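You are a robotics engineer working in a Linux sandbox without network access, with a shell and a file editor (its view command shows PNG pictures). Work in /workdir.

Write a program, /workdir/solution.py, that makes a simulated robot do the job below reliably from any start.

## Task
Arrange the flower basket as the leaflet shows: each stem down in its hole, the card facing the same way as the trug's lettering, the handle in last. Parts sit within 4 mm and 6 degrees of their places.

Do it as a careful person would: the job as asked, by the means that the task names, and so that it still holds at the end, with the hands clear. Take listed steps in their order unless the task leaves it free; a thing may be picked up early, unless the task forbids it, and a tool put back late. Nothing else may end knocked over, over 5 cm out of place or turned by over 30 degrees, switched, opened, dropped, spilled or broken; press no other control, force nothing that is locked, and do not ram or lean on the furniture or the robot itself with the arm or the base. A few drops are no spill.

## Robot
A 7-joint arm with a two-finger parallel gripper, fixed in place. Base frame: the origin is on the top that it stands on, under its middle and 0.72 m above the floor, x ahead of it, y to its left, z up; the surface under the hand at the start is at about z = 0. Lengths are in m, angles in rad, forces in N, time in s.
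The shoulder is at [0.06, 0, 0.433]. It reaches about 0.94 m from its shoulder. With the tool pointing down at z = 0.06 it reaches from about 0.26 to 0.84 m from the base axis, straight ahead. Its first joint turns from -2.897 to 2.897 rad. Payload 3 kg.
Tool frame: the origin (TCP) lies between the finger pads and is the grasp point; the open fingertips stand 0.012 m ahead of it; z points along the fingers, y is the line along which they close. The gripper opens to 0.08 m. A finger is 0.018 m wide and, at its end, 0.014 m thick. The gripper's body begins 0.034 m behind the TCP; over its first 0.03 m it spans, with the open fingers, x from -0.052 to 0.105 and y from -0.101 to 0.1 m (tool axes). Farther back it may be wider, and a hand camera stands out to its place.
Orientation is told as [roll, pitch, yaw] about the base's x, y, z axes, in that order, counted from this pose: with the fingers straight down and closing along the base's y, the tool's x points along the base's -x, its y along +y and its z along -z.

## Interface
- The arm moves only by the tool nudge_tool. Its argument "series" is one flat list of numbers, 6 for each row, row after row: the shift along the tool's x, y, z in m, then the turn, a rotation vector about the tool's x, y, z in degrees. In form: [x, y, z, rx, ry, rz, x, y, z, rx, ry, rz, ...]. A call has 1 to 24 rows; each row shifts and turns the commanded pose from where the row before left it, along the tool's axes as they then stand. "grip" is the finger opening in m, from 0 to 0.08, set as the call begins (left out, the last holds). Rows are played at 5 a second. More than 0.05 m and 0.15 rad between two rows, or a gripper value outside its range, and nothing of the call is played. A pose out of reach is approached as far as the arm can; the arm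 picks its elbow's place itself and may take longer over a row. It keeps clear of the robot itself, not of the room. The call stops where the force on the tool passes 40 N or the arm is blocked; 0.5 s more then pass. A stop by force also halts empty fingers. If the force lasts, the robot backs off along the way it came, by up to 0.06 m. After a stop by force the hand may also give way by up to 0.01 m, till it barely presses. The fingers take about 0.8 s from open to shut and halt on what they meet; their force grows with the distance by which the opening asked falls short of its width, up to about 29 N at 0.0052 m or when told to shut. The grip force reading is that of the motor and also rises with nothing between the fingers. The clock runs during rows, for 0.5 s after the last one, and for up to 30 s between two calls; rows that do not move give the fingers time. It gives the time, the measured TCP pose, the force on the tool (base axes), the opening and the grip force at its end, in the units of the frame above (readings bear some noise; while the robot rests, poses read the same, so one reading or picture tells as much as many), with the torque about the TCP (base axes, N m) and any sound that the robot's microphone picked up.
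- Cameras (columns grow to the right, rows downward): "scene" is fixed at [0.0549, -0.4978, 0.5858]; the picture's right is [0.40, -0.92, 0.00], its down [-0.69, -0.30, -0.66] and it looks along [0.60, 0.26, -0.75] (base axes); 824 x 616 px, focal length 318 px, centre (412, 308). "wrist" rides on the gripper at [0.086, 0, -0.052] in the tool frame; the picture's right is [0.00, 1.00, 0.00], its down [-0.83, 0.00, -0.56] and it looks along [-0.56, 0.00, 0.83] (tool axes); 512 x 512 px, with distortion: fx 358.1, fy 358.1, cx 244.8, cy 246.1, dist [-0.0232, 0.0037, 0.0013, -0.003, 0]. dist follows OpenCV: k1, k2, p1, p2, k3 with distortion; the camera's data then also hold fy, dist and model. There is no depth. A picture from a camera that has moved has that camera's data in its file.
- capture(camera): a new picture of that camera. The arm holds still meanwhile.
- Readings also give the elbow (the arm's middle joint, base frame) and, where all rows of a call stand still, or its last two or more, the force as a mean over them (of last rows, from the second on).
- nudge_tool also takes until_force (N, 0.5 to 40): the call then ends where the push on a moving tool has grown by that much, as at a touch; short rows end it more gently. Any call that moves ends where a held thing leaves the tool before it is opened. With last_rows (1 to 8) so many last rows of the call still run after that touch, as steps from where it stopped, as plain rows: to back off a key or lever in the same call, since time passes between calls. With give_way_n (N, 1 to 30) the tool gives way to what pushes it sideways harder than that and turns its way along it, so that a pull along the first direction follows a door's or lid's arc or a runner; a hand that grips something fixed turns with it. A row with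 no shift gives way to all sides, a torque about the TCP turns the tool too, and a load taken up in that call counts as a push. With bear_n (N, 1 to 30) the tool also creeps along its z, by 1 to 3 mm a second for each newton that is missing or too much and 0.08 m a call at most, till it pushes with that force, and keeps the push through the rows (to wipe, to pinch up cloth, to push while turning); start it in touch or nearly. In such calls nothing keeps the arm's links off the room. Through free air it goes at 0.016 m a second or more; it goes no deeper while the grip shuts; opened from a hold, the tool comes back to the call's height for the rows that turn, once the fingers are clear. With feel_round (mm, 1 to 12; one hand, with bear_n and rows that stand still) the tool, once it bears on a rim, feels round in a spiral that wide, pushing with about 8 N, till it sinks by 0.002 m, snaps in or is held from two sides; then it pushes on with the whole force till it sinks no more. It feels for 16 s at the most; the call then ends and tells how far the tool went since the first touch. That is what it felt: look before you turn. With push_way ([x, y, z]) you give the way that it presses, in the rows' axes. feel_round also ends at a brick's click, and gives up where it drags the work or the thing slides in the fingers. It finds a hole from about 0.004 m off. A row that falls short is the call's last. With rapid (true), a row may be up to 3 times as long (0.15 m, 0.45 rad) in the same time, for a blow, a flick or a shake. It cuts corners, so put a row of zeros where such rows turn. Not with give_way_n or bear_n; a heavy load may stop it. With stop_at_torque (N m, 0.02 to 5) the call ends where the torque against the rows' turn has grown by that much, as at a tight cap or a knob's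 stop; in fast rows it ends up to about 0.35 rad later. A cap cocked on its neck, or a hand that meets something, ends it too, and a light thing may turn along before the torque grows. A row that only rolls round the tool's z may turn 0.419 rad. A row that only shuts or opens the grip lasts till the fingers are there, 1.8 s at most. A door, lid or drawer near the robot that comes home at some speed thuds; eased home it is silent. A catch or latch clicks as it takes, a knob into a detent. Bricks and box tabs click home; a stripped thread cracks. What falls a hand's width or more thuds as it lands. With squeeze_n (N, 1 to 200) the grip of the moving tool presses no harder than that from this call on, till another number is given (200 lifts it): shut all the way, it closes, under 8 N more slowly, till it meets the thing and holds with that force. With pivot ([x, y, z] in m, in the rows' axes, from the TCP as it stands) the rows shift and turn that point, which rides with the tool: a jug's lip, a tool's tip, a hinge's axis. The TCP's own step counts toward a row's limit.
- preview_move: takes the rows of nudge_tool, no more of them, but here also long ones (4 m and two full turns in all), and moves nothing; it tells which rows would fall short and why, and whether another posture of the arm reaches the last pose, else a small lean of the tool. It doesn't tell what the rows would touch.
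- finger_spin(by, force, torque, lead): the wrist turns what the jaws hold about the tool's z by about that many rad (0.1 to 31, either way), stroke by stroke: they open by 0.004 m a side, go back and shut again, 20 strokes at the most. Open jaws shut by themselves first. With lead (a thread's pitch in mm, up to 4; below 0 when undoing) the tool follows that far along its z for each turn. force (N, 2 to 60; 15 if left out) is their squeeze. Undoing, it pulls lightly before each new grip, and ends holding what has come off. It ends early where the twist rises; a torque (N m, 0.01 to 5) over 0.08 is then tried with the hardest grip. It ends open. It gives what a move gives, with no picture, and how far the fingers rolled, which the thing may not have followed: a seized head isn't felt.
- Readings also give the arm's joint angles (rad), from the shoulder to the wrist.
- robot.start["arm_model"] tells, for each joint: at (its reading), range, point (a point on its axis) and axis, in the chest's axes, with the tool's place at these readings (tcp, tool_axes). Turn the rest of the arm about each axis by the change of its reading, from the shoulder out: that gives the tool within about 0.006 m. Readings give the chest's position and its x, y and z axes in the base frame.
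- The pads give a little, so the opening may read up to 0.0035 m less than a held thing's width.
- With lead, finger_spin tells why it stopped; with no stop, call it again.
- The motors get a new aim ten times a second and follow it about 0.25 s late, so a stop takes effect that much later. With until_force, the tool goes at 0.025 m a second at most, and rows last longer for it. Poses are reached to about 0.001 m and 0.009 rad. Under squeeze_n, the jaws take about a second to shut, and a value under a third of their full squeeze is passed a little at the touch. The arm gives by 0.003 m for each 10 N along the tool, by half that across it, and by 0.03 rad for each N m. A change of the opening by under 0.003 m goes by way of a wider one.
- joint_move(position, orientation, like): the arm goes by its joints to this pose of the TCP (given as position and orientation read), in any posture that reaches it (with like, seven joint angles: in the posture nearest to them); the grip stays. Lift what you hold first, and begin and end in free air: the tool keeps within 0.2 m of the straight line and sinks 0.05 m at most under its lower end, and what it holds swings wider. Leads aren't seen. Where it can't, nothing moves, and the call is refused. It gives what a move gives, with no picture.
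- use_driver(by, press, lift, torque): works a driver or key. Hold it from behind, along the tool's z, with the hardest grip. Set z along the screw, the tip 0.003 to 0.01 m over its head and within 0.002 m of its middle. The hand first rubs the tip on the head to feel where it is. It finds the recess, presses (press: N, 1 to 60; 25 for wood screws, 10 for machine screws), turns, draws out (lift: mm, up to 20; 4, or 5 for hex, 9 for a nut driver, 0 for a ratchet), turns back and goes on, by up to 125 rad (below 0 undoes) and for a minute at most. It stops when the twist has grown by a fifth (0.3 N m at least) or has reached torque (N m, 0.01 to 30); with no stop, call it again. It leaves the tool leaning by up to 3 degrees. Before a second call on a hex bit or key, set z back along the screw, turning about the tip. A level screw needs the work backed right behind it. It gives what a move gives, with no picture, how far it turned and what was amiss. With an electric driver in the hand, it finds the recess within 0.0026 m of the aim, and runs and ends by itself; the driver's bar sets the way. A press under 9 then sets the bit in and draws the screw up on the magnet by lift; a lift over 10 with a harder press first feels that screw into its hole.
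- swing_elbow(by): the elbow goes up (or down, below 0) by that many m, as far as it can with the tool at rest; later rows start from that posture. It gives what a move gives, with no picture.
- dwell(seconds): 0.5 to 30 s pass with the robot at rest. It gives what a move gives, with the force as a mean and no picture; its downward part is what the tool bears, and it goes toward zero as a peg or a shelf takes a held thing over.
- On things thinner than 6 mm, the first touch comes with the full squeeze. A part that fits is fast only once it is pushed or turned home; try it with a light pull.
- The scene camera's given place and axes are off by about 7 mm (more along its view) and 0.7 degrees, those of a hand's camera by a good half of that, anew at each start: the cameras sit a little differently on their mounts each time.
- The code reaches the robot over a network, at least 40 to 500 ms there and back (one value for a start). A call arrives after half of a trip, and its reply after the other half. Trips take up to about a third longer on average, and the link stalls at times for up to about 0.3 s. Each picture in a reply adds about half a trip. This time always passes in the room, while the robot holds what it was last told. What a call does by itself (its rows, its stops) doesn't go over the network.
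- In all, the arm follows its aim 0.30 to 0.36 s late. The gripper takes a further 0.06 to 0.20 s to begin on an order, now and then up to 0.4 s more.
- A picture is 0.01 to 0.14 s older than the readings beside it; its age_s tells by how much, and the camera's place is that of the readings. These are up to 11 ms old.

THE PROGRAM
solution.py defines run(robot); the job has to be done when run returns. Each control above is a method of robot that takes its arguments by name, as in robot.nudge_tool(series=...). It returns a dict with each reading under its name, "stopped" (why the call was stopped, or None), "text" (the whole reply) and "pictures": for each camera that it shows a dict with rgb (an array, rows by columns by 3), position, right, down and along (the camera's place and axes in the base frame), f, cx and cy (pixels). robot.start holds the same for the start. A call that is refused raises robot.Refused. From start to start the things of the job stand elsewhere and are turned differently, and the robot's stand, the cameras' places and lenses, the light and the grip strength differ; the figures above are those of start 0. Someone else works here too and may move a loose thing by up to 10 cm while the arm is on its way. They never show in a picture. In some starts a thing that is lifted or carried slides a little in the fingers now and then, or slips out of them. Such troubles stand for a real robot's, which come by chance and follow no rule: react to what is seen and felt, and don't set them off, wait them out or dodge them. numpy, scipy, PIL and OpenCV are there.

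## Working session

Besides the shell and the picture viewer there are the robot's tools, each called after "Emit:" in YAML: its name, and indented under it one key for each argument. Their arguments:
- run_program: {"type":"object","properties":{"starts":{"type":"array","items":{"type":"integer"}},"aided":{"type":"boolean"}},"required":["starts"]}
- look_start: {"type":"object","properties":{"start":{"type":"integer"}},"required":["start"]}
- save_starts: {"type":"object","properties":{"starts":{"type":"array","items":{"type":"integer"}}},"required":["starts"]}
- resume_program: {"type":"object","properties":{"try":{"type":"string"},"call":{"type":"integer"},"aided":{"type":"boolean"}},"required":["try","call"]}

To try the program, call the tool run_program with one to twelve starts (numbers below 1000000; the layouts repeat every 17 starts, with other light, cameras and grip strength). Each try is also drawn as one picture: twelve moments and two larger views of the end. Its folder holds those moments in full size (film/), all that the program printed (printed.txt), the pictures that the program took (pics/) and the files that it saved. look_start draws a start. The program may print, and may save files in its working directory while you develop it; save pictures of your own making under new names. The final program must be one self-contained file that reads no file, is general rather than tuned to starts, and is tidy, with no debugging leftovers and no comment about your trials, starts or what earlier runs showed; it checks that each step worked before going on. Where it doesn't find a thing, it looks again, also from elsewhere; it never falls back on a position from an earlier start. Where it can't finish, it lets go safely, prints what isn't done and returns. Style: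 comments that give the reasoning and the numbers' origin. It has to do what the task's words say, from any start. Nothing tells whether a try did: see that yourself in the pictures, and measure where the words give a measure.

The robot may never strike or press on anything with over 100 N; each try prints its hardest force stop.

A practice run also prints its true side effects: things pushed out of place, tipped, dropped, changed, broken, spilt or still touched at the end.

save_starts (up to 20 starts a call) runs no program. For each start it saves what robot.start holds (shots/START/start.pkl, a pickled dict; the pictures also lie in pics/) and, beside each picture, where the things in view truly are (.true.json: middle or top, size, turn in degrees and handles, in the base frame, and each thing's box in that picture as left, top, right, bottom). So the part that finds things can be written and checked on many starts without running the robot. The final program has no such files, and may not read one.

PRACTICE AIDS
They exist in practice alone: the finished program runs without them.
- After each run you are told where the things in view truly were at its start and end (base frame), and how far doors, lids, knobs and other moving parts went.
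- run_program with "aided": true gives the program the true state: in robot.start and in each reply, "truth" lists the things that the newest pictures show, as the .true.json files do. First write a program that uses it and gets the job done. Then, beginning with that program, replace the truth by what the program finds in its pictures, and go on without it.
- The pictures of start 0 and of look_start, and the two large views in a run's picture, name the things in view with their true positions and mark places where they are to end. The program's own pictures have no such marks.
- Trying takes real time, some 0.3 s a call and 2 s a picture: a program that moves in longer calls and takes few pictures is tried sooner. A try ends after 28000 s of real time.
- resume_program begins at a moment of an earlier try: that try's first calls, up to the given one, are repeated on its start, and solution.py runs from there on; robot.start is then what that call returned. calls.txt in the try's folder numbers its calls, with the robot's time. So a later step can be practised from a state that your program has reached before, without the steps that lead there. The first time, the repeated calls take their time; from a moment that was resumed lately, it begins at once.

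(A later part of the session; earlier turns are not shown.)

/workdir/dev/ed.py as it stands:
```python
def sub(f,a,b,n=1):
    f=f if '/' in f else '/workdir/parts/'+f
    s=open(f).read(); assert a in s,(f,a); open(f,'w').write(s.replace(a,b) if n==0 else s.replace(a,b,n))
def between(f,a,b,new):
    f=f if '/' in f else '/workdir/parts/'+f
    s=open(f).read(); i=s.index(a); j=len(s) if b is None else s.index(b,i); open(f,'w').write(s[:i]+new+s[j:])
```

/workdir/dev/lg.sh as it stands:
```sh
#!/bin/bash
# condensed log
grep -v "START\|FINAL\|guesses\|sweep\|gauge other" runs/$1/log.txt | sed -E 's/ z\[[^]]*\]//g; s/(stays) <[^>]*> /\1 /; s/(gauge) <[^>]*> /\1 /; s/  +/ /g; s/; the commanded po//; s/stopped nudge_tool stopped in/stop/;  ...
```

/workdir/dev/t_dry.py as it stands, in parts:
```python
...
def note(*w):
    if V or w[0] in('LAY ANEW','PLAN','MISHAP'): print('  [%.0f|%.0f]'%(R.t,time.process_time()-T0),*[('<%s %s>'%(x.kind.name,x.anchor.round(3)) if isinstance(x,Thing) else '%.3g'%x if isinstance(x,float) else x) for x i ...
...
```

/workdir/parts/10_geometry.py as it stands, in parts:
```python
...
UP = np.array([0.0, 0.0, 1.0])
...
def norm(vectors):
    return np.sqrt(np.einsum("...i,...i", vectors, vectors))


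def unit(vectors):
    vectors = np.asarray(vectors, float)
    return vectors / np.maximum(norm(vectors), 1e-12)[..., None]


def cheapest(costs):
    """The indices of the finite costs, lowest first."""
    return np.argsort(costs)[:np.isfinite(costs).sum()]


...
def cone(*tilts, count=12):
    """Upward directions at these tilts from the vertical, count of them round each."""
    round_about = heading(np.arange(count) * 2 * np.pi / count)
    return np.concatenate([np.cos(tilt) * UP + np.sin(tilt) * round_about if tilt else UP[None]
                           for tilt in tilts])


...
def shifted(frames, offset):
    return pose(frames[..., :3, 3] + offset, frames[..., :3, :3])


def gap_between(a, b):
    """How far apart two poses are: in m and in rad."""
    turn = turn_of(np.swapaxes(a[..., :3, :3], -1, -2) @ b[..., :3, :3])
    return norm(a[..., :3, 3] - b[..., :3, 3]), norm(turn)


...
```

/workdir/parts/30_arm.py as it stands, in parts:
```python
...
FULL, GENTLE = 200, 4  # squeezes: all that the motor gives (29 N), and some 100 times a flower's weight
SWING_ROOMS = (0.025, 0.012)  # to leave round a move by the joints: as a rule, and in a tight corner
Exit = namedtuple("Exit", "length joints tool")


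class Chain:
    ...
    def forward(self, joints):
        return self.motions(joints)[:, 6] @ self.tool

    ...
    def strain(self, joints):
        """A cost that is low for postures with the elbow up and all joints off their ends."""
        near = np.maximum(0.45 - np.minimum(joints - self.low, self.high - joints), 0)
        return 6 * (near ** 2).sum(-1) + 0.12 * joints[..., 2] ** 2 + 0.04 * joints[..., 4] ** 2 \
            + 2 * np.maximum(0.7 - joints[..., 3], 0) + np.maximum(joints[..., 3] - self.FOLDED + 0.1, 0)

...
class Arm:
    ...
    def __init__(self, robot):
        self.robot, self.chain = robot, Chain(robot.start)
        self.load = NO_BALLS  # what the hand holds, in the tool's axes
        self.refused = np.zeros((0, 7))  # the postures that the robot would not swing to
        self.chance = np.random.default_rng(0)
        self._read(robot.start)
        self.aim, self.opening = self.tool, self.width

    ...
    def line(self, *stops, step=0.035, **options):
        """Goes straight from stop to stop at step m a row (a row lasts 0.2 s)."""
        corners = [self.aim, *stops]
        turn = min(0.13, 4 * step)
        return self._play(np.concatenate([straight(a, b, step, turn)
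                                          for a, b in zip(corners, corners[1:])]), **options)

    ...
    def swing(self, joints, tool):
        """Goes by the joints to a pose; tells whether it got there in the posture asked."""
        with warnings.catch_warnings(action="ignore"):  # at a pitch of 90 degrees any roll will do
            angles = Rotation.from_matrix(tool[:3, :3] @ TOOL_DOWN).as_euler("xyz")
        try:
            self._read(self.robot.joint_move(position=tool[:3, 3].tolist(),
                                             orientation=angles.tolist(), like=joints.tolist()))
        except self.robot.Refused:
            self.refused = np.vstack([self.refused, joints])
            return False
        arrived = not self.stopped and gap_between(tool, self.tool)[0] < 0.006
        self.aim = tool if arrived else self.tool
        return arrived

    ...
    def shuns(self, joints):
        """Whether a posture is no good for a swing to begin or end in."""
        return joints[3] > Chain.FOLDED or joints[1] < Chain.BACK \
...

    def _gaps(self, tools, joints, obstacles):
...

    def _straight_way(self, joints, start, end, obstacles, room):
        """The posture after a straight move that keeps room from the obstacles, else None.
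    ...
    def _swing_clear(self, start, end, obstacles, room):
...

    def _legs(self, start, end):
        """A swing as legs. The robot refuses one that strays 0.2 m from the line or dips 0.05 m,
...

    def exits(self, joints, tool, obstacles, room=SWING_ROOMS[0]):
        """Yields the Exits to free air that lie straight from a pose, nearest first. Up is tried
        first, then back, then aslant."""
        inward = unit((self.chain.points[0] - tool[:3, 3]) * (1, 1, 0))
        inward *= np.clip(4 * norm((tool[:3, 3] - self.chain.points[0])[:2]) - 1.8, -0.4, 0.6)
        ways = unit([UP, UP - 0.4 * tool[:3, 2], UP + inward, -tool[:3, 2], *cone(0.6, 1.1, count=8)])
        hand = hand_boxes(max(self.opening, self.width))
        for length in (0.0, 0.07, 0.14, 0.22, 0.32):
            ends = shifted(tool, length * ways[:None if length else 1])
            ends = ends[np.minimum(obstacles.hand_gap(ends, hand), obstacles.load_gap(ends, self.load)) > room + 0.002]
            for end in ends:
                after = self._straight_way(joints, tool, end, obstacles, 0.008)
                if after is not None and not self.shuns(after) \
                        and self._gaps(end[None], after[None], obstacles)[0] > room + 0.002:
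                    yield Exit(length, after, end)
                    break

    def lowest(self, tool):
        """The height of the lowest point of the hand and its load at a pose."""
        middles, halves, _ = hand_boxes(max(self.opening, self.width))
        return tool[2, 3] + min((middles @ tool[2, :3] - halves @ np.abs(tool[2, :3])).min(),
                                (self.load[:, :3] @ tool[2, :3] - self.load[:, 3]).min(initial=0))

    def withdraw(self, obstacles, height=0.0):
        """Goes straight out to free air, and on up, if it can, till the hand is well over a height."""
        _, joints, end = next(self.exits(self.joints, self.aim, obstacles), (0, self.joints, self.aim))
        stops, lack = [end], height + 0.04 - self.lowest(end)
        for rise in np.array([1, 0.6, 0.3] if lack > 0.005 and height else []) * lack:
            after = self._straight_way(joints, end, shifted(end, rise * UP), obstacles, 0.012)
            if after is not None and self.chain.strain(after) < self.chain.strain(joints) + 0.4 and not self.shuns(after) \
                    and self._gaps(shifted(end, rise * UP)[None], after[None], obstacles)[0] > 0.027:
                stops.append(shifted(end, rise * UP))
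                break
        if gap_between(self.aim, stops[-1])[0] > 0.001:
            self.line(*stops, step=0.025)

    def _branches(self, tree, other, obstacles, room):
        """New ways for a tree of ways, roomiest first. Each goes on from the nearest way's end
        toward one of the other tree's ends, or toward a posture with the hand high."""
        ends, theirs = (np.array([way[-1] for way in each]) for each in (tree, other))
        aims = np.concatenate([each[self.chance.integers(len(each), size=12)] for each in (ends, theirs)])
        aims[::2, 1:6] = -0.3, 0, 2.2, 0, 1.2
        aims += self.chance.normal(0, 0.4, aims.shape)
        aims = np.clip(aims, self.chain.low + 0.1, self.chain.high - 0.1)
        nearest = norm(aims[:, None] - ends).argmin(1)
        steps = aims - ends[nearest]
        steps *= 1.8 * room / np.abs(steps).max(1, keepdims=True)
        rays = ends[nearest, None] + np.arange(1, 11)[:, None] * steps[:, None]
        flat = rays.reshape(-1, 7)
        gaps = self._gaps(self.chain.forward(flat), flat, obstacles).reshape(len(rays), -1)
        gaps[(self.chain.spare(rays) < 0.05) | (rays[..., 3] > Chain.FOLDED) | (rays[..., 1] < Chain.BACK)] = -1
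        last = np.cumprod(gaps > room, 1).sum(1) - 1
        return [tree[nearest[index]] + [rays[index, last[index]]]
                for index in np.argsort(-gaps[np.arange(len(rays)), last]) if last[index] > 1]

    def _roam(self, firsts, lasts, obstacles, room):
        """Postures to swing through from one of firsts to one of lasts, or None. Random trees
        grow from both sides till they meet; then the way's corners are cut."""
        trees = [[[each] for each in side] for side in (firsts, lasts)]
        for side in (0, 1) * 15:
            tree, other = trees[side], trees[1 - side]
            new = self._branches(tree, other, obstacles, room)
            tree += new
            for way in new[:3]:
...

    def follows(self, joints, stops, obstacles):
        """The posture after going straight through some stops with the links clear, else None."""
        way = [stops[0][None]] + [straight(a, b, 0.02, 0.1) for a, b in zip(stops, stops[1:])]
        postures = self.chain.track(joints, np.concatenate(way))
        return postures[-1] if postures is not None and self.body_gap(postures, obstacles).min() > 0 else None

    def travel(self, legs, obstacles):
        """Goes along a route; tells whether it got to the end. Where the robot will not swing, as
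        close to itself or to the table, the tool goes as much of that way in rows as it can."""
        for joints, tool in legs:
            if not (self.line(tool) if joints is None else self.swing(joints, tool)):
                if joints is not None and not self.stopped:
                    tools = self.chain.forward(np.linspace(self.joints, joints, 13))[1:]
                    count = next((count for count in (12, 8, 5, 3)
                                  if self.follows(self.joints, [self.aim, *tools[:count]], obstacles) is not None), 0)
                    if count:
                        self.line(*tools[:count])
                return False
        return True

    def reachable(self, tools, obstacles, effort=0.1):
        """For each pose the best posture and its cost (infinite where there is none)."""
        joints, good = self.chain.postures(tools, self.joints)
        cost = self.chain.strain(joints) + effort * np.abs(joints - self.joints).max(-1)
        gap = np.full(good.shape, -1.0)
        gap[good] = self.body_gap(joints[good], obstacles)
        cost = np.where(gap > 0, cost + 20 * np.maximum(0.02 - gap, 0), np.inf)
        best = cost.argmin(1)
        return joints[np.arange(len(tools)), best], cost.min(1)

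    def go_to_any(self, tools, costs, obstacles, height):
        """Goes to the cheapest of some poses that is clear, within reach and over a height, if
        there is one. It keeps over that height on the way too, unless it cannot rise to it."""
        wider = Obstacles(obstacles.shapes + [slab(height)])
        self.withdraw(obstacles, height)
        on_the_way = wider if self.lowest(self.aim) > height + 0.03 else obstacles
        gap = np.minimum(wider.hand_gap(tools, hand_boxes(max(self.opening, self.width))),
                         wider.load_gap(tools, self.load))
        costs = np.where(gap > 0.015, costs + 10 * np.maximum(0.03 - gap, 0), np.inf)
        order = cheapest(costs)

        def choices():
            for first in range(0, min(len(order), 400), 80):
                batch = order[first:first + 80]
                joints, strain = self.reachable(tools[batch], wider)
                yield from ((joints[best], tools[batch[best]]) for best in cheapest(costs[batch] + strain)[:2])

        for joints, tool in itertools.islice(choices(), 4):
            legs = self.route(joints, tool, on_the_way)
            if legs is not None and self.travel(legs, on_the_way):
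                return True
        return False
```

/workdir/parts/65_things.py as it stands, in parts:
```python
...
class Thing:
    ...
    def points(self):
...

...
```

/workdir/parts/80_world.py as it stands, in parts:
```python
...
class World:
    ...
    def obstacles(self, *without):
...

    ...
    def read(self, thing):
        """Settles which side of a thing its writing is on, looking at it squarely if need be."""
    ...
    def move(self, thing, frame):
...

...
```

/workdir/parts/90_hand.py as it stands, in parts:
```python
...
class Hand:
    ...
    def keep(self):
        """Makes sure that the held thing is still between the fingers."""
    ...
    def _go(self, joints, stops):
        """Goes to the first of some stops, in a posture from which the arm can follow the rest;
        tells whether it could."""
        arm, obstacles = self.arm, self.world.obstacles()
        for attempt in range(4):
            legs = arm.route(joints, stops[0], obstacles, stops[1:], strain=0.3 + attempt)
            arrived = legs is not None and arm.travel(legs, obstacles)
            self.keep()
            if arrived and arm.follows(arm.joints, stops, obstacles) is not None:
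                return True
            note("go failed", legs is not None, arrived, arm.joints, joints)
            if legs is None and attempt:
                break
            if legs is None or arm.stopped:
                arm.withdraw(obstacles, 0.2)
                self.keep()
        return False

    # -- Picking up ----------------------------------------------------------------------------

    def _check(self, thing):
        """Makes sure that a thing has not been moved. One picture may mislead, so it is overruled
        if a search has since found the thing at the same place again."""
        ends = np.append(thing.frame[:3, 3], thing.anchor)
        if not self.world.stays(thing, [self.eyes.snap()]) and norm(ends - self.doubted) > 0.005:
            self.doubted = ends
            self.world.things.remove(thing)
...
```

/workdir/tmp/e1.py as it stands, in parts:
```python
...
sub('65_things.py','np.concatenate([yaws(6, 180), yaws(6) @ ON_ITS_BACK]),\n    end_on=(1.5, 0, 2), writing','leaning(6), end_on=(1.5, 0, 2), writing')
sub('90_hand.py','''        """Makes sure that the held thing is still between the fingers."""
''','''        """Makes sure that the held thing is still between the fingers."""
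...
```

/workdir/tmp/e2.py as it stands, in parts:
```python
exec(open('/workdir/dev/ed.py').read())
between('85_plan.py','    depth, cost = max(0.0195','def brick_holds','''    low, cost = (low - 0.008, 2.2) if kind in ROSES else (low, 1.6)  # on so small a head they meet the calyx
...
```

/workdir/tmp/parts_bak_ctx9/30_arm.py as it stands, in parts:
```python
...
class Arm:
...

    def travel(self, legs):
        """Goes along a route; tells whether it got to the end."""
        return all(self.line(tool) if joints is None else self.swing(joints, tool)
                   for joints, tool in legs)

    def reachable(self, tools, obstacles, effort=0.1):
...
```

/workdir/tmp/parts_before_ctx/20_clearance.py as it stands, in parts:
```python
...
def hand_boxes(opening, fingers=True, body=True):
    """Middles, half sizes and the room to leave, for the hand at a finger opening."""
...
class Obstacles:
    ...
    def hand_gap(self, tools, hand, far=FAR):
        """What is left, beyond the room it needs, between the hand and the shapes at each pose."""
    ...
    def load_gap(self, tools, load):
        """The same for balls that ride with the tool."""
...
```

```bash
cd /workdir; echo == 49; dev/lg.sh 017_start49 200 | sed -n '/PLAN pink/,$p' | grep -v "stays" | head -34; for k in 42 48 50; do echo == $k; dev/lg.sh 017_start$k 180 | grep -B4 -A1 "MISHAP" | grep -v "^--"; done
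```

```text
== 49
[167|406|140] PLAN pink rose in hole 2 of the front row inf None None
[167|406|147] LAY ANEW <pink rose [0.389 0.377 0.01 ] err[-0.1 0.8 1.3] dtilt-1> rim/w26/z59/o42R 3.25
[172|422|147] reached <pink rose [0.389 0.376 0.01 ] err[-0.2 0.5 1.3] dtilt-1> [ 0.5 -0.1 0.3] [-0.7 -0.4 -0.8]
[175|428|147] gripped 0.0213 0.026
[178|436|149] stop row 3: the held thing left the toolse is now the measured one [0.1, -0.9, 0.7]
[178|436|149] SOUND ['heard: thud']
[179|437|149] MISHAP the pink rose slipped out
[188|452|153] settle <pink rose [0.407 0.272 0.01 ] err[-0.8 0.3 1.3] dtilt-1> 2 0.717 0.922 [0.73 0.63 0.29 0.84 0.59 0.5 0.37 0.85]
[188|452|153] PLAN pink rose in hole 2 of the front row inf None None
[188|452|164] PLAN pink rose in hole 2 of the front row inf None None
[188|452|181] MISHAP the pink rose is out of the hand's reach
[195|495|184] PLAN pink rose in hole 2 of the front row inf None None
[195|495|197] PLAN pink rose in hole 2 of the front row inf None None
[195|495|217] MISHAP the pink rose is out of the hand's reach
[201|532|220] PLAN pink rose in hole 2 of the front row inf None None
[201|532|230] PLAN pink rose in hole 2 of the front row inf None None
[201|532|247] MISHAP the pink rose is out of the hand's reach
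[207|568|249] PLAN pink rose in hole 2 of the front row inf None None
[207|568|260] PLAN pink rose in hole 2 of the front row inf None None
[207|568|277] MISHAP the pink rose is out of the hand's reach
[213|605|278] PLAN pink rose in hole 2 of the front row inf None None
[213|605|289] PLAN pink rose in hole 2 of the front row inf None None
[213|605|305] MISHAP the pink rose is out of the hand's reach
[219|640|307] PLAN pink rose in hole 2 of the front row inf None None
[219|640|317] PLAN pink rose in hole 2 of the front row inf None None
[219|640|333] MISHAP the pink rose is out of the hand's reach
[225|675|336] PLAN pink rose in hole 2 of the front row inf None None
[225|675|349] PLAN pink rose in hole 2 of the front row inf None None
[225|675|369] MISHAP the pink rose is out of the hand's reach
[231|712|371] PLAN pink rose in hole 2 of the front row inf None None
[231|712|380] PLAN pink rose in hole 2 of the front row inf None None
[231|712|396] MISHAP the pink rose is out of the hand's reach
[237|746|397] PLAN pink rose in hole 2 of the front row inf None None
[237|746|407] PLAN pink rose in hole 2 of the front row inf None None
== 42
[158|367|102] stays <brick [0.354 0.255 0.041] err[-0.6 0.4 0. ] dtilt0 dyaw-179.7> 2 0.729 0.556 0.000466
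[158|367|102] stays <card [0.338 0.254 0.079] err[ 0.5 -0.4 -0.1] dtilt-1 dyaw0.2> 2 0.853 0.808 0.00189
[158|367|103] PLAN pink rose in hole 2 of the front row 2.2 <pink rose [0.214 0.717 0.015] err[-0.5 0.1 -0. ] dtilt0> -90/w30/z63/o46
[162|376|104] stays <pink rose [0.214 0.717 0.015] FALSE? dtilt13> 1 0 1 0
[162|376|104] MISHAP the pink rose is no longer where it was
[167|386|105] stays <flower board [0.309 0.555 0.017] err[ 0.5 -0.3 -0. ] dtilt0 dyaw-0.0> 2 0.862 0.988 0.0013
== 48
[302|711|147] stays <red rose [0.593 0.044 0.023] err[ 1. -0.3 -0. ] dtilt0> 1 0.802 1 0.000204
[304|716|147] reached <red rose [0.593 0.044 0.023] err[ 1. -0.3 -0. ] dtilt0> [0.6 0.4 0.6] [0.2 0.1 0.4]
[305|718|147] gripped 0.0012 0.004
[308|726|149] stop row 1: the held thing left the toolse is now the measured one [-0.7, -0.1, 0.2]
[309|727|149] MISHAP the red rose slipped out
[318|742|152] stays <trug [ 0.362 -0.019 0.025] err[-0.4 0.2 0. ] dtilt0 dyaw-0.2> 3 0.9 0.81 0.00119
== 50
[390|872|206] stays <daisy [0.418 0.454 0.012] err[-0.3 0.1 0.2] dtilt0> 1 0.848 1 0.000407
[392|877|206] reached <daisy [0.418 0.454 0.012] err[-0.3 0.1 0.2] dtilt0> [-0.1 0.7 0.2] [-0.3 -1. -0.6]
[394|880|206] gripped 0.0154 0.013
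[395|882|206] stop row 3: the held thing left the toolse is now the measured one [0.2, -1.3, 3.4]
[398|886|206] MISHAP the daisy did not come free
[403|894|207] stays <trug [0.316 0.357 0.025] err[-0.4 0.3 -0. ] dtilt0 dyaw0.3> 2 0.785 0.894 0.000852
[406|902|211] stays <daisy [0.432 0.453 0.018] err[-1.8 1.5 6.6] dtilt-1> 1 0.755 1 0.00294
[408|908|211] reached <daisy [0.432 0.453 0.018] err[-1.8 1.5 6.6] dtilt-1> [-0.6 -0.3 0.6] [ 0.2 -0.3 -1.3]
[410|914|211] gripped 0.0079 0.013
[411|915|211] stop row 5: the held thing left the toolse is now the measured one [0.0, -0.6, -0.1]
[412|916|211] MISHAP the daisy slipped out
[419|927|213] stays <trug [0.315 0.357 0.025] err[-0.6 0.3 0. ] dtilt0 dyaw0.3> 3 0.84 0.873 0.000274
```

```bash
cd /workdir; cp -r parts tmp/parts_017; cat > tmp/e3.py <<'EOF'
exec(open('/workdir/dev/ed.py').read())
f='30_arm.py'
sub(f,'''SWING_ROOMS = (0.025, 0.012)  # to leave round a move by the joints: as a rule, and in a tight corner
Exit = namedtuple("Exit", "length joints tool")
''','''SWING_ROOMS = (0.025, 0.012)  # to leave round a long move: as a rule, and in a tight corner
# Straight moves from a pose: their length, the posture after them, and the poses at their ends.
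Way = namedtuple("Way", "length joints stops")
''')
sub(f,'''+ 2 * np.maximum(0.7 - joints[..., 3], 0) + np.maximum(joints[..., 3] - self.FOLDED + 0.1, 0)''',
      '''+ 2 * np.maximum(0.7 - joints[..., 3], 0) + 2 * np.maximum(self.BACK - joints[..., 1], 0)''')
sub(f,'''        self.refused = np.zeros((0, 7))  # the postures that the robot would not swing to
''','''        self.refused = np.zeros((0, 7))  # the postures between which the robot would not swing
''')
sub(f,'self.refused = np.vstack([self.refused, joints])','self.refused = np.vstack([self.refused, self.joints, joints])')
between(f,'    def exits(self','    def lowest(','''    def exits(self, joints, tool, obstacles, room=SWING_ROOMS[0]):
        """Yields the Ways to free air that lie straight from a pose, nearest first. Up is tried
        first, then back, then aslant."""
        inward = unit((self.chain.points[0] - tool[:3, 3]) * (1, 1, 0))
        inward *= np.clip(4 * norm((tool[:3, 3] - self.chain.points[0])[:2]) - 1.8, -0.4, 0.6)
        ways = unit([UP, UP - 0.4 * tool[:3, 2], UP + inward, -tool[:3, 2], *cone(0.6, 1.1, count=8)])
        hand = hand_boxes(max(self.opening, self.width))
        for length in (0.0, 0.07, 0.14, 0.22, 0.32):
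            ends = shifted(tool, length * ways[:None if length else 1])
            ends = ends[np.minimum(obstacles.hand_gap(ends, hand), obstacles.load_gap(ends, self.load)) > room + 0.002]
            for end in ends:
                after = self._straight_way(joints, tool, end, obstacles, 0.008)
                if after is not None and self._gaps(end[None], after[None], obstacles)[0] > room + 0.002:
                    yield Way(length, after, [tool, end] if length else [tool])
                    break

''')
between(f,'    def withdraw(self','    def follows(','''    def withdraw(self, obstacles, height=0.0):
        """Goes straight out to free air, and on up, if it can, till the hand is well over a height."""
        _, joints, stops = next(self.exits(self.joints, self.aim, obstacles), (0, self.joints, [self.aim]))
        end, lack = stops[-1], height + 0.04 - self.lowest(stops[-1])
        for rise in np.array([1, 0.6, 0.3] if lack > 0.005 and height else []) * lack:
            after = self._straight_way(joints, end, shifted(end, rise * UP), obstacles, 0.012)
            if after is not None and self.chain.strain(after) < self.chain.strain(joints) + 0.4 \\
                    and self._gaps(shifted(end, rise * UP)[None], after[None], obstacles)[0] > 0.027:
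                stops.append(shifted(end, rise * UP))
                break
        if len(stops) > 1:
            self.line(*stops[1:], step=0.025)

    def _branches(self, tree, other, obstacles, room):
        """Yields new Ways for a tree of them, roomiest first. Each goes on from the nearest one's
        end toward one of the other tree's ends, or toward a posture with the hand high."""
        ends, theirs = (np.array([way.joints for way in each]) for each in (tree, other))
        aims = np.concatenate([each[self.chance.integers(len(each), size=16)] for each in (ends, theirs)])
        aims[::2, 1:6] = -0.1, 0, 2, 0, 1.2
        aims += self.chance.normal(0, 0.4, aims.shape)
        nearest = norm(aims[:, None] - ends).argmin(1)
        steps = np.clip(aims, self.chain.low + 0.2, self.chain.high - 0.2) - ends[nearest]
        steps *= self.chance.uniform(0.15, 0.7, (len(aims), 1)) / np.abs(steps).max(1, keepdims=True)
        tools = self.chain.forward(ends[nearest] + steps)
        gaps = self._gaps(tools, ends[nearest] + steps, obstacles)
        for index in cheapest(np.where(gaps > room, -gaps, np.inf))[:8]:
            length, joints, stops = tree[nearest[index]]
            after = self._straight_way(joints, stops[-1], tools[index], obstacles, room)
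            if after is not None and self._gaps(tools[index][None], after[None], obstacles)[0] > room:
                yield Way(length + 0.2, after, stops + [tools[index]])

    def _meetings(self, trees, obstacles, room):
        """Yields pairs of Ways, one from each of two trees, with clear air between their ends. When
        the first ones are used up, the trees grow toward each other by turns."""
        pairs = sorted(itertools.product(*trees), key=lambda pair: pair[0].length + pair[1].length)
        for side in (0, 1) * 15 * all(trees):
            yield from ((out, into) for out, into in pairs if self._swing_clear(out.joints, into.joints, obstacles, room))
            new, other = list(self._branches(trees[side], trees[1 - side], obstacles, room)), trees[1 - side]
            trees[side] += new
            pairs = [(way, meets)[::1 - 2 * side] for way in new[:4] for meets in sorted(
                other, key=lambda each: norm(each.joints - way.joints) + 2 * self.shuns(each.joints))[:2]]

    def route(self, joints, tool, obstacles, onward=(), strain=0.3):
        """Legs to a pose, each a posture and the pose to swing to, or None and the poses to go
        straight through; None if there is no way. Without a swing the arm picks its own posture,
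        which must add no more than some strain, and serve for the onward poses too."""

        def serves(stops, room):
            after = self.joints
            for start, end in zip(stops, stops[1:]):
                after = self._straight_way(after, start, end, obstacles, room)
                if after is None:
                    return False
            note("rows", after)
            return self.chain.strain(after) < self.chain.strain(joints) + strain \\
                and self.follows(after, [tool, *onward], obstacles) is not None

        length, angle = gap_between(self.aim, tool)
        if length < 0.35 and angle < 1.7 and serves([self.aim, tool], 0.012):
            return [(None, [tool])]
        for room in SWING_ROOMS:
            trees = [list(self.exits(*each, obstacles, room)) for each in ((self.joints, self.aim), (joints, tool))]
            tries = 12
            for out, into in self._meetings(trees, obstacles, room):
                if not self.shuns(out.joints) and not self.shuns(into.joints):
                    legs = self._legs(out.joints, into.joints)[:-1] + [(into.joints, into.stops[-1])]
                    return [(None, out.stops[1:]), *legs, (None, into.stops[-2::-1])]
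                count = int(np.abs(into.joints - out.joints).max() / 0.3) + 2
                stops = [*out.stops, *self.chain.forward(np.linspace(out.joints, into.joints, count))[1:-1], *into.stops[::-1]]
                tries -= 1
                if tries >= 0 and serves(stops, 0.008):
                    return [(None, stops[1:])]
        return None

''')
between(f,'    def travel(self','    def reachable(','''    def travel(self, legs):
        """Goes along a route; tells whether it got to the end."""
        return all(not to or self.line(*to) if joints is None else self.swing(joints, to) for joints, to in legs)

''')
sub(f,'''        for joints, tool in itertools.islice(choices(), 4):
            legs = self.route(joints, tool, on_the_way)
            if legs is not None and self.travel(legs, on_the_way):
                return True
        return False''','''        return any(self.go(joints, [tool], on_the_way, 2) for joints, tool in itertools.islice(choices(), 3))''')
sub(f,'''    def travel(self, legs):
        """Goes along a route; tells whether it got to the end."""
        return all(not to or self.line(*to) if joints is None else self.swing(joints, to) for joints, to in legs)
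''','''    def go(self, joints, stops, obstacles, attempts):
        """Goes to the first of some stops, in a posture from which it can follow the rest; tells
        whether it got there. The robot refuses a swing that comes near anything, itself too, by a
        measure of its own; another way is then sought. A stop ends the move."""
        for attempt in range(attempts):
            legs = self.route(joints, stops[0], obstacles, stops[1:], strain=0.3 + 0.5 * attempt)
            if legs is None:
                note("no route", self.joints, joints)
                if attempt:
                    break
                continue
            arrived = all(not to or self.line(*to) if posture is None else self.swing(posture, to) for posture, to in legs)
            note("went", [len(to) if p is None else "S" for p, to in legs], arrived, self.joints)
            if arrived and self.follows(self.joints, stops, obstacles) is not None:
                return True
            if self.stopped:
                break
        return False
''')
sub(f,'''        except self.robot.Refused:
''','''        except self.robot.Refused:
            self.stopped = None
''')
between('90_hand.py','        arm, obstacles = self.arm, self.world.obstacles()\n        for attempt in range(4)','    # -- Picking up','''        arm, obstacles = self.arm, self.world.obstacles()
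        for _ in range(2):
            arrived = arm.go(joints, stops, obstacles, 6)
            self.keep()
            if arrived:
                return True
            arm.withdraw(obstacles, 0.2)
            self.keep()
        return False

''')
sub('90_hand.py','''        """Goes to the first of some stops, in a posture from which the arm can follow the rest;
        tells whether it could."""''','''        """Goes to the first of some stops, if need be by way of a higher place; tells whether it could."""''')
EOF
python3 tmp/e3.py; grep -n "travel\|\.tool)\|Exit" parts/*.py | grep -v "arm.tool\|self.tool" | head; cat parts/10_geometry.py | sed -n 60,116p; cat dev/t_route.py | head -40
```

```text
parts/85_plan.py:195:            change = turned(carry(inverse(hold.tool), hold.point), (0, 1, 0), 0.13 * lean) \
parts/85_plan.py:234:        load = Thing(thing.kind, inverse(hold.tool)).balls(np.eye(4))
def pose(position=(0, 0, 0), rotation=np.eye(3)):
    position, rotation = np.asarray(position, float), np.asarray(rotation, float)
    result = np.zeros(np.broadcast_shapes(position.shape[:-1], rotation.shape[:-2]) + (4, 4))
    result[..., :3, :3], result[..., :3, 3], result[..., 3, 3] = rotation, position, 1
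    return result


def flat_pose(x, y, yaw, z=0.0):
    return pose((x, y, z), spin(yaw * UP))


HALF_TURN = flat_pose(0, 0, np.pi)


def yaw_of(frame):
    return np.arctan2(frame[1, 0], frame[0, 0])


def inverse(frames):
    """Not by transposing, which would treble a pose's rounding errors at each use."""
    return np.linalg.inv(frames)


def carry(frames, points):
    """Points given in a frame (or in each of a stack of frames), told in its parent's axes."""
    points = np.asarray(points, float)
    if frames.ndim == 2 or points.ndim == 1:
        return np.einsum("...ij,...j->...i", frames[..., :3, :3], points) + frames[..., :3, 3]
    return points @ np.swapaxes(frames[..., :3, :3], -1, -2) + frames[..., None, :3, 3]


def shifted(frames, offset):
    return pose(frames[..., :3, 3] + offset, frames[..., :3, :3])


def gap_between(a, b):
    """How far apart two poses are: in m and in rad."""
    turn = turn_of(np.swapaxes(a[..., :3, :3], -1, -2) @ b[..., :3, :3])
    return norm(a[..., :3, 3] - b[..., :3, 3]), norm(turn)


def straight(start, end, step, turn):
    """Poses on the straight way to end, at most step and turn apart; start is left out."""
    length, angle = gap_between(start, end)
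    count = int(max(1, np.ceil(length / step), np.ceil(angle / turn)))
    share = np.arange(1, count + 1)[:, None] / count
    whole = turn_of(start[:3, :3].T @ end[:3, :3])
    return pose(start[:3, 3] + share * (end[:3, 3] - start[:3, 3]),
                start[:3, :3] @ spin(share * whole))


def across(axis):
    """Two unit vectors square to axis and to each other; the first is level."""
    level = np.cross(UP, axis)
    first = unit(level) if norm(level) > 1e-6 else np.array([0.0, 1.0, 0.0])
    return first, np.cross(axis, first)

exec(open('/workdir/dev/t_dry.py').read())
_route=Arm.route
def route(s,joints,tool,ob,onward=()):
    t=time.process_time(); r=_route(s,joints,tool,ob,onward)
    print('   route %.1fs'%(time.process_time()-t), r and [('L' if q is None else 'J')+'%.2f'%T[2,3] for q,T in r]); return r
Arm.route=route
S0=STEPS
for k in sys.argv[1:]:
    w=pw(RUNS[int(k)]); R=Fake(int(k)); T0=time.process_time(); job=Job(R); job.world.things=w.things; job.world.walls=w.walls; job.world.unseen=0.08
    print('LAYOUT',k); Job.save_hemmed_in=lambda s:None
    STEPS=S0[:2]
    try: job.build()
    except Exception: traceback.print_exc()
```

```bash
cd /workdir; ls; wc -l parts/*; ls runs | tail -5; cat dev/mk.sh; cat dev/ed.py
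```

```text
dev
parts
pics
runs
shots
solution.py
start0
tmp
    14 parts/00_head.py
   116 parts/10_geometry.py
   159 parts/20_clearance.py
   410 parts/30_arm.py
   116 parts/40_picture.py
    44 parts/50_table.py
    53 parts/60_look.py
   220 parts/65_things.py
   124 parts/70_fit.py
   160 parts/72_search.py
    47 parts/75_room.py
   383 parts/80_world.py
    97 parts/82_basket.py
   289 parts/85_plan.py
    73 parts/88_gauge.py
   239 parts/90_hand.py
   198 parts/95_job.py
    13 parts/99_run.py
  2755 total
017_start43
017_start44
017_start48
017_start49
017_start50
#!/bin/bash
# usage: mk.sh [extra files]  -> solution.py from parts + extras
cd /workdir; cat parts/*.py "$@" > solution.py; python3 -c "import ast;ast.parse(open('solution.py').read())" && wc -l solution.py
def sub(f,a,b,n=1):
    f=f if '/' in f else '/workdir/parts/'+f
    s=open(f).read(); assert a in s,(f,a); open(f,'w').write(s.replace(a,b) if n==0 else s.replace(a,b,n))
def between(f,a,b,new):
    f=f if '/' in f else '/workdir/parts/'+f
    s=open(f).read(); i=s.index(a); j=len(s) if b is None else s.index(b,i); open(f,'w').write(s[:i]+new+s[j:])
```

```bash
cd /workdir; cat parts/00_head.py parts/10_geometry.py parts/20_clearance.py
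```

```text
"""Arranges the flower basket as its leaflet shows."""
import contextlib
import copy
import itertools
import warnings
from collections import Counter, namedtuple
from dataclasses import dataclass, replace

import cv2
import numpy as np
from scipy import ndimage
from scipy.spatial.distance import cdist
from scipy.spatial.transform import Rotation


# ---------------------------------------------------------------------------------------------
# Geometry. Poses are 4 x 4 matrices; most helpers also take stacks of them.
# ---------------------------------------------------------------------------------------------

UP = np.array([0.0, 0.0, 1.0])
TOOL_DOWN = np.diag([-1.0, 1.0, -1.0])  # the tool's axes at roll = pitch = yaw = 0


class Trouble(Exception):
    """The job cannot go on; the message says why."""


class Mishap(Exception):
    """A step went wrong but may be tried again, after a fresh look at some places."""

    def __init__(self, message, *places):
        super().__init__(message)
        self.places = places


def norm(vectors):
    return np.sqrt(np.einsum("...i,...i", vectors, vectors))


def unit(vectors):
    vectors = np.asarray(vectors, float)
    return vectors / np.maximum(norm(vectors), 1e-12)[..., None]


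def cheapest(costs):
    """The indices of the finite costs, lowest first."""
    return np.argsort(costs)[:np.isfinite(costs).sum()]


def heading(angle):
    """The level unit vector at this angle from the base's x."""
    return np.stack([np.cos(angle), np.sin(angle), np.zeros_like(angle, float)], -1)


def cone(*tilts, count=12):
    """Upward directions at these tilts from the vertical, count of them round each."""
    round_about = heading(np.arange(count) * 2 * np.pi / count)
    return np.concatenate([np.cos(tilt) * UP + np.sin(tilt) * round_about if tilt else UP[None]
                           for tilt in tilts])


def spin(vectors):
    """The rotation matrices of rotation vectors."""
    vectors = np.asarray(vectors, float)
    return Rotation.from_rotvec(vectors.reshape(-1, 3)).as_matrix().reshape(*vectors.shape, 3)


def turn_of(rotations):
    """The rotation vectors of rotation matrices."""
    flat = Rotation.from_matrix(rotations.reshape(-1, 3, 3))
    return flat.as_rotvec().reshape(rotations.shape[:-1])


def pose(position=(0, 0, 0), rotation=np.eye(3)):
    position, rotation = np.asarray(position, float), np.asarray(rotation, float)
    result = np.zeros(np.broadcast_shapes(position.shape[:-1], rotation.shape[:-2]) + (4, 4))
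    result[..., :3, :3], result[..., :3, 3], result[..., 3, 3] = rotation, position, 1
    return result


def flat_pose(x, y, yaw, z=0.0):
    return pose((x, y, z), spin(yaw * UP))


HALF_TURN = flat_pose(0, 0, np.pi)


def yaw_of(frame):
    return np.arctan2(frame[1, 0], frame[0, 0])


def inverse(frames):
    """Not by transposing, which would treble a pose's rounding errors at each use."""
    return np.linalg.inv(frames)


def carry(frames, points):
    """Points given in a frame (or in each of a stack of frames), told in its parent's axes."""
    points = np.asarray(points, float)
    if frames.ndim == 2 or points.ndim == 1:
        return np.einsum("...ij,...j->...i", frames[..., :3, :3], points) + frames[..., :3, 3]
    return points @ np.swapaxes(frames[..., :3, :3], -1, -2) + frames[..., None, :3, 3]


def shifted(frames, offset):
    return pose(frames[..., :3, 3] + offset, frames[..., :3, :3])


def gap_between(a, b):
    """How far apart two poses are: in m and in rad."""
    turn = turn_of(np.swapaxes(a[..., :3, :3], -1, -2) @ b[..., :3, :3])
    return norm(a[..., :3, 3] - b[..., :3, 3]), norm(turn)


def straight(start, end, step, turn):
    """Poses on the straight way to end, at most step and turn apart; start is left out."""
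    length, angle = gap_between(start, end)
    count = int(max(1, np.ceil(length / step), np.ceil(angle / turn)))
    share = np.arange(1, count + 1)[:, None] / count
    whole = turn_of(start[:3, :3].T @ end[:3, :3])
    return pose(start[:3, 3] + share * (end[:3, 3] - start[:3, 3]),
                start[:3, :3] @ spin(share * whole))


def across(axis):
    """Two unit vectors square to axis and to each other; the first is level."""
    level = np.cross(UP, axis)
    first = unit(level) if norm(level) > 1e-6 else np.array([0.0, 1.0, 0.0])
    return first, np.cross(axis, first)


# ---------------------------------------------------------------------------------------------
# Clearance. Things are boxes and balls; the hand is boxes along its own axes, the arm balls.
# ---------------------------------------------------------------------------------------------

NO_BALLS = np.zeros((0, 4))
Shape = namedtuple("Shape", "boxes balls", defaults=((), NO_BALLS))


def box(frame, low, high):
    """The box between two corners given in frame, as its middle's pose and its half sizes."""
    low, high = np.asarray(low, float), np.asarray(high, float)
    return frame @ pose((low + high) / 2), np.abs(high - low) / 2


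def rod(start, end, radius):
    """A round bar as a row of balls (x, y, z, radius), a radius apart."""
    count = int(np.ceil(norm(np.subtract(end, start)) / radius)) + 1
    return np.column_stack([np.linspace(start, end, count), np.full(count, radius)])


def bounds(balls):
    """The middle and the radius of one ball round them all."""
    middle = balls[:, :3].mean(0)
    return middle, (norm(balls[:, :3] - middle) + balls[:, 3]).max()


def carry_balls(frame, balls):
    return np.column_stack([carry(frame, balls[:, :3]), balls[:, 3]])


# The hand as (low corner, high corner, room to leave), in the tool's axes. The spans are the
# data sheet's, split into parts as the scene camera shows them. The arm tracks to 1 mm and
# 0.01 rad, so the room grows from 1.5 mm at the fingers to 10 mm at the wrist.
HAND_PARTS = (
    ((-0.023, -0.102, -0.060), (0.023, 0.102, -0.034), 0.004),   # body, finger side
    ((-0.032, -0.104, -0.125), (0.032, 0.104, -0.060), 0.006),   # body, flange side, cable
    ((-0.053, -0.020, -0.082), (-0.020, 0.020, -0.042), 0.004),  # box on its back
    ((0.074, -0.014, -0.082), (0.110, 0.014, -0.044), 0.004),    # camera
    ((0.020, -0.007, -0.100), (0.080, 0.007, -0.064), 0.004),    # camera's boom
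    ((-0.046, -0.097, -0.150), (0.046, 0.046, -0.098), 0.008),   # last link with its buttons
    ((-0.046, -0.046, -0.260), (0.046, 0.046, -0.150), 0.010),   # wrist
)
# A finger as (half width, thickness, from z, to z): it thickens toward its root.
FINGER_PARTS = ((0.009, 0.0145, -0.009, 0.012), (0.010, 0.021, -0.020, -0.009),
                (0.0105, 0.027, -0.036, -0.020))
FINGER_ROOM = 0.0015
ARM_ROOM = 0.015
# The robot's own stand, as the scene camera shows it: foot, plate, the base's back, mast, and
# the base's round column.
STAND = Shape([box(np.eye(4), (-0.140, -0.125, 0.00), (0.125, 0.140, 0.07)),
               box(np.eye(4), (-0.200, -0.140, 0.07), (0.153, 0.218, 0.10)),
               box(np.eye(4), (-0.100, -0.097, 0.10), (0.050, 0.097, 0.20)),
               box(np.eye(4), (-0.190, 0.130, 0.10), (-0.110, 0.210, 1.20))],
              np.linspace((0.06, 0, 0.11, 0.078), (0.06, 0, 0.45, 0.06), 12))


def slab(height):
    """All that is under a height."""
    return Shape([box(np.eye(4), (-3, -3, -1), (3, 3, height))])


def hand_boxes(opening, fingers=True, body=True):
    """Middles, half sizes and the room to leave, for the hand at a finger opening."""
    parts = list(HAND_PARTS) if body else []
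    if fingers:
        parts += [((-half, side * opening / 2, low), (half, side * (opening / 2 + thick), high),
                   FINGER_ROOM) for side in (-1, 1) for half, thick, low, high in FINGER_PARTS]
    low, high, room = (np.array(column, float) for column in zip(*parts))
    return (low + high) / 2, np.abs(high - low) / 2, room


def outside(offsets, halves):
    """Signed distance from boxes, of points told from their middles along their axes."""
    excess = np.abs(offsets) - halves
    return norm(np.maximum(excess, 0)) + np.minimum(excess.max(-1), 0)


def boxes_apart(frames, halves, middles, own_halves):
    """Widest gap over the 15 separating axes between boxes at frames (n) and each of some
    boxes (m) that lie along the axes: n x m, below 0 where they overlap."""
    rotation = frames[:, :3, :3]
    slant = np.abs(rotation)
    offset = frames[:, None, :3, 3] - middles
    gap = (np.abs(offset) - own_halves - (slant @ halves[..., None])[:, None, :, 0]).max(-1)
    gap = np.maximum(gap, (np.abs(offset @ rotation) - halves[:, None] - own_halves @ slant).max(-1))
    theirs = slant[:, :, [1, 2, 0]] * halves[:, None, [2, 0, 1]] \
        + slant[:, :, [2, 0, 1]] * halves[:, None, [1, 2, 0]]
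    for i, j, k in ((0, 1, 2), (1, 2, 0), (2, 0, 1)):
        span = np.abs(offset[..., k, None] * rotation[:, None, j]
                      - offset[..., j, None] * rotation[:, None, k])
        ours = own_halves[:, j, None] * slant[:, None, k] + own_halves[:, k, None] * slant[:, None, j]
        length = np.sqrt(np.maximum(1 - rotation[:, None, i] ** 2, 0))
        edge = (span - ours - theirs[:, None, i]) / np.maximum(length, 1e-3)
        gap = np.maximum(gap, np.where(length > 1e-3, edge, -np.inf).max(-1))
    return gap


class Obstacles:
    """A set of shapes that the hand, the arm and what they hold must keep off."""

    FAR = 0.06  # gaps wider than this are all alike

    def __init__(self, shapes):
        self.shapes = list(shapes)
        boxes = [each for shape in self.shapes for each in shape.boxes]
        self.frames = np.array([frame for frame, _ in boxes]).reshape(-1, 4, 4)
        self.halves = np.array([half for _, half in boxes]).reshape(-1, 3)
        self.back = inverse(self.frames)
        self.clusters = [(shape.balls, *bounds(shape.balls)) for shape in self.shapes if len(shape.balls)]

    def _from_boxes(self, points):
        """Distance of each point (n) from each box (m): n x m."""
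        return outside(carry(self.back, points), self.halves[:, None]).T

    def point_gap(self, points):
        """Distance from each point to the nearest shape, up to FAR at least."""
        flat = points.reshape(-1, 3)
        gap = self._from_boxes(flat).min(1, initial=1.0)
        for balls, middle, size in self.clusters:
            near = np.flatnonzero(norm(flat - middle) - size < np.minimum(gap, 2.5 * self.FAR))
            if len(near):
                apart = cdist(flat[near], balls[:, :3]) - balls[:, 3]
                gap[near] = np.minimum(gap[near], apart.min(1))
        return gap.reshape(points.shape[:-1])

    def hand_gap(self, tools, hand, far=FAR):
        """What is left, beyond the room it needs, between the hand and the shapes at each pose."""
        middles, halves, room = hand
        gap, back = np.full(len(tools), far), inverse(tools)
        # A ball of 0.19 m round the middle of the hand's body holds all of it.
        core, reach = carry(tools, (0.0, 0.0, -0.11)), 0.19 + far
        which, other = np.nonzero(self._from_boxes(core) < reach)
        apart = boxes_apart(back[which] @ self.frames[other], self.halves[other], middles, halves)
        np.minimum.at(gap, which, (apart - room).min(1))
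        for balls, middle, size in self.clusters:
            if norm(core - middle).min(initial=9) > reach + size:
                continue
            rough = outside(carry(back, middle)[:, None] - middles, halves) - size - room
            which, part = np.nonzero(rough < gap[:, None])
            local = carry(back[which], balls[:, :3]) - middles[part, None]
            apart = (outside(local, halves[part, None]) - balls[:, 3]).min(1) - room[part]
            np.minimum.at(gap, which, apart)
        return gap

    def load_gap(self, tools, load):
        """The same for balls that ride with the tool."""
        gap = np.full(len(tools), self.FAR)
        for balls in np.array_split(load, len(load) // 40 + 1) if len(load) else []:
            middle, size = bounds(balls)
            near = self.point_gap(carry(tools, middle)) < size + gap
            apart = self.point_gap(carry(tools[near], balls[:, :3])) - balls[:, 3]
            gap[near] = np.minimum(gap[near], apart.min(1))
        return gap

    def hides(self, eyes, points):
        """Whether the shapes hide each of some points from each eye: eyes x points."""
        ways, runs = unit(eyes[:, None] - points), np.geomspace(0.002, 0.22, 18)[:, None]
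        return self.point_gap(points[:, None] + runs * ways[:, :, None]).min(-1) < 0
```

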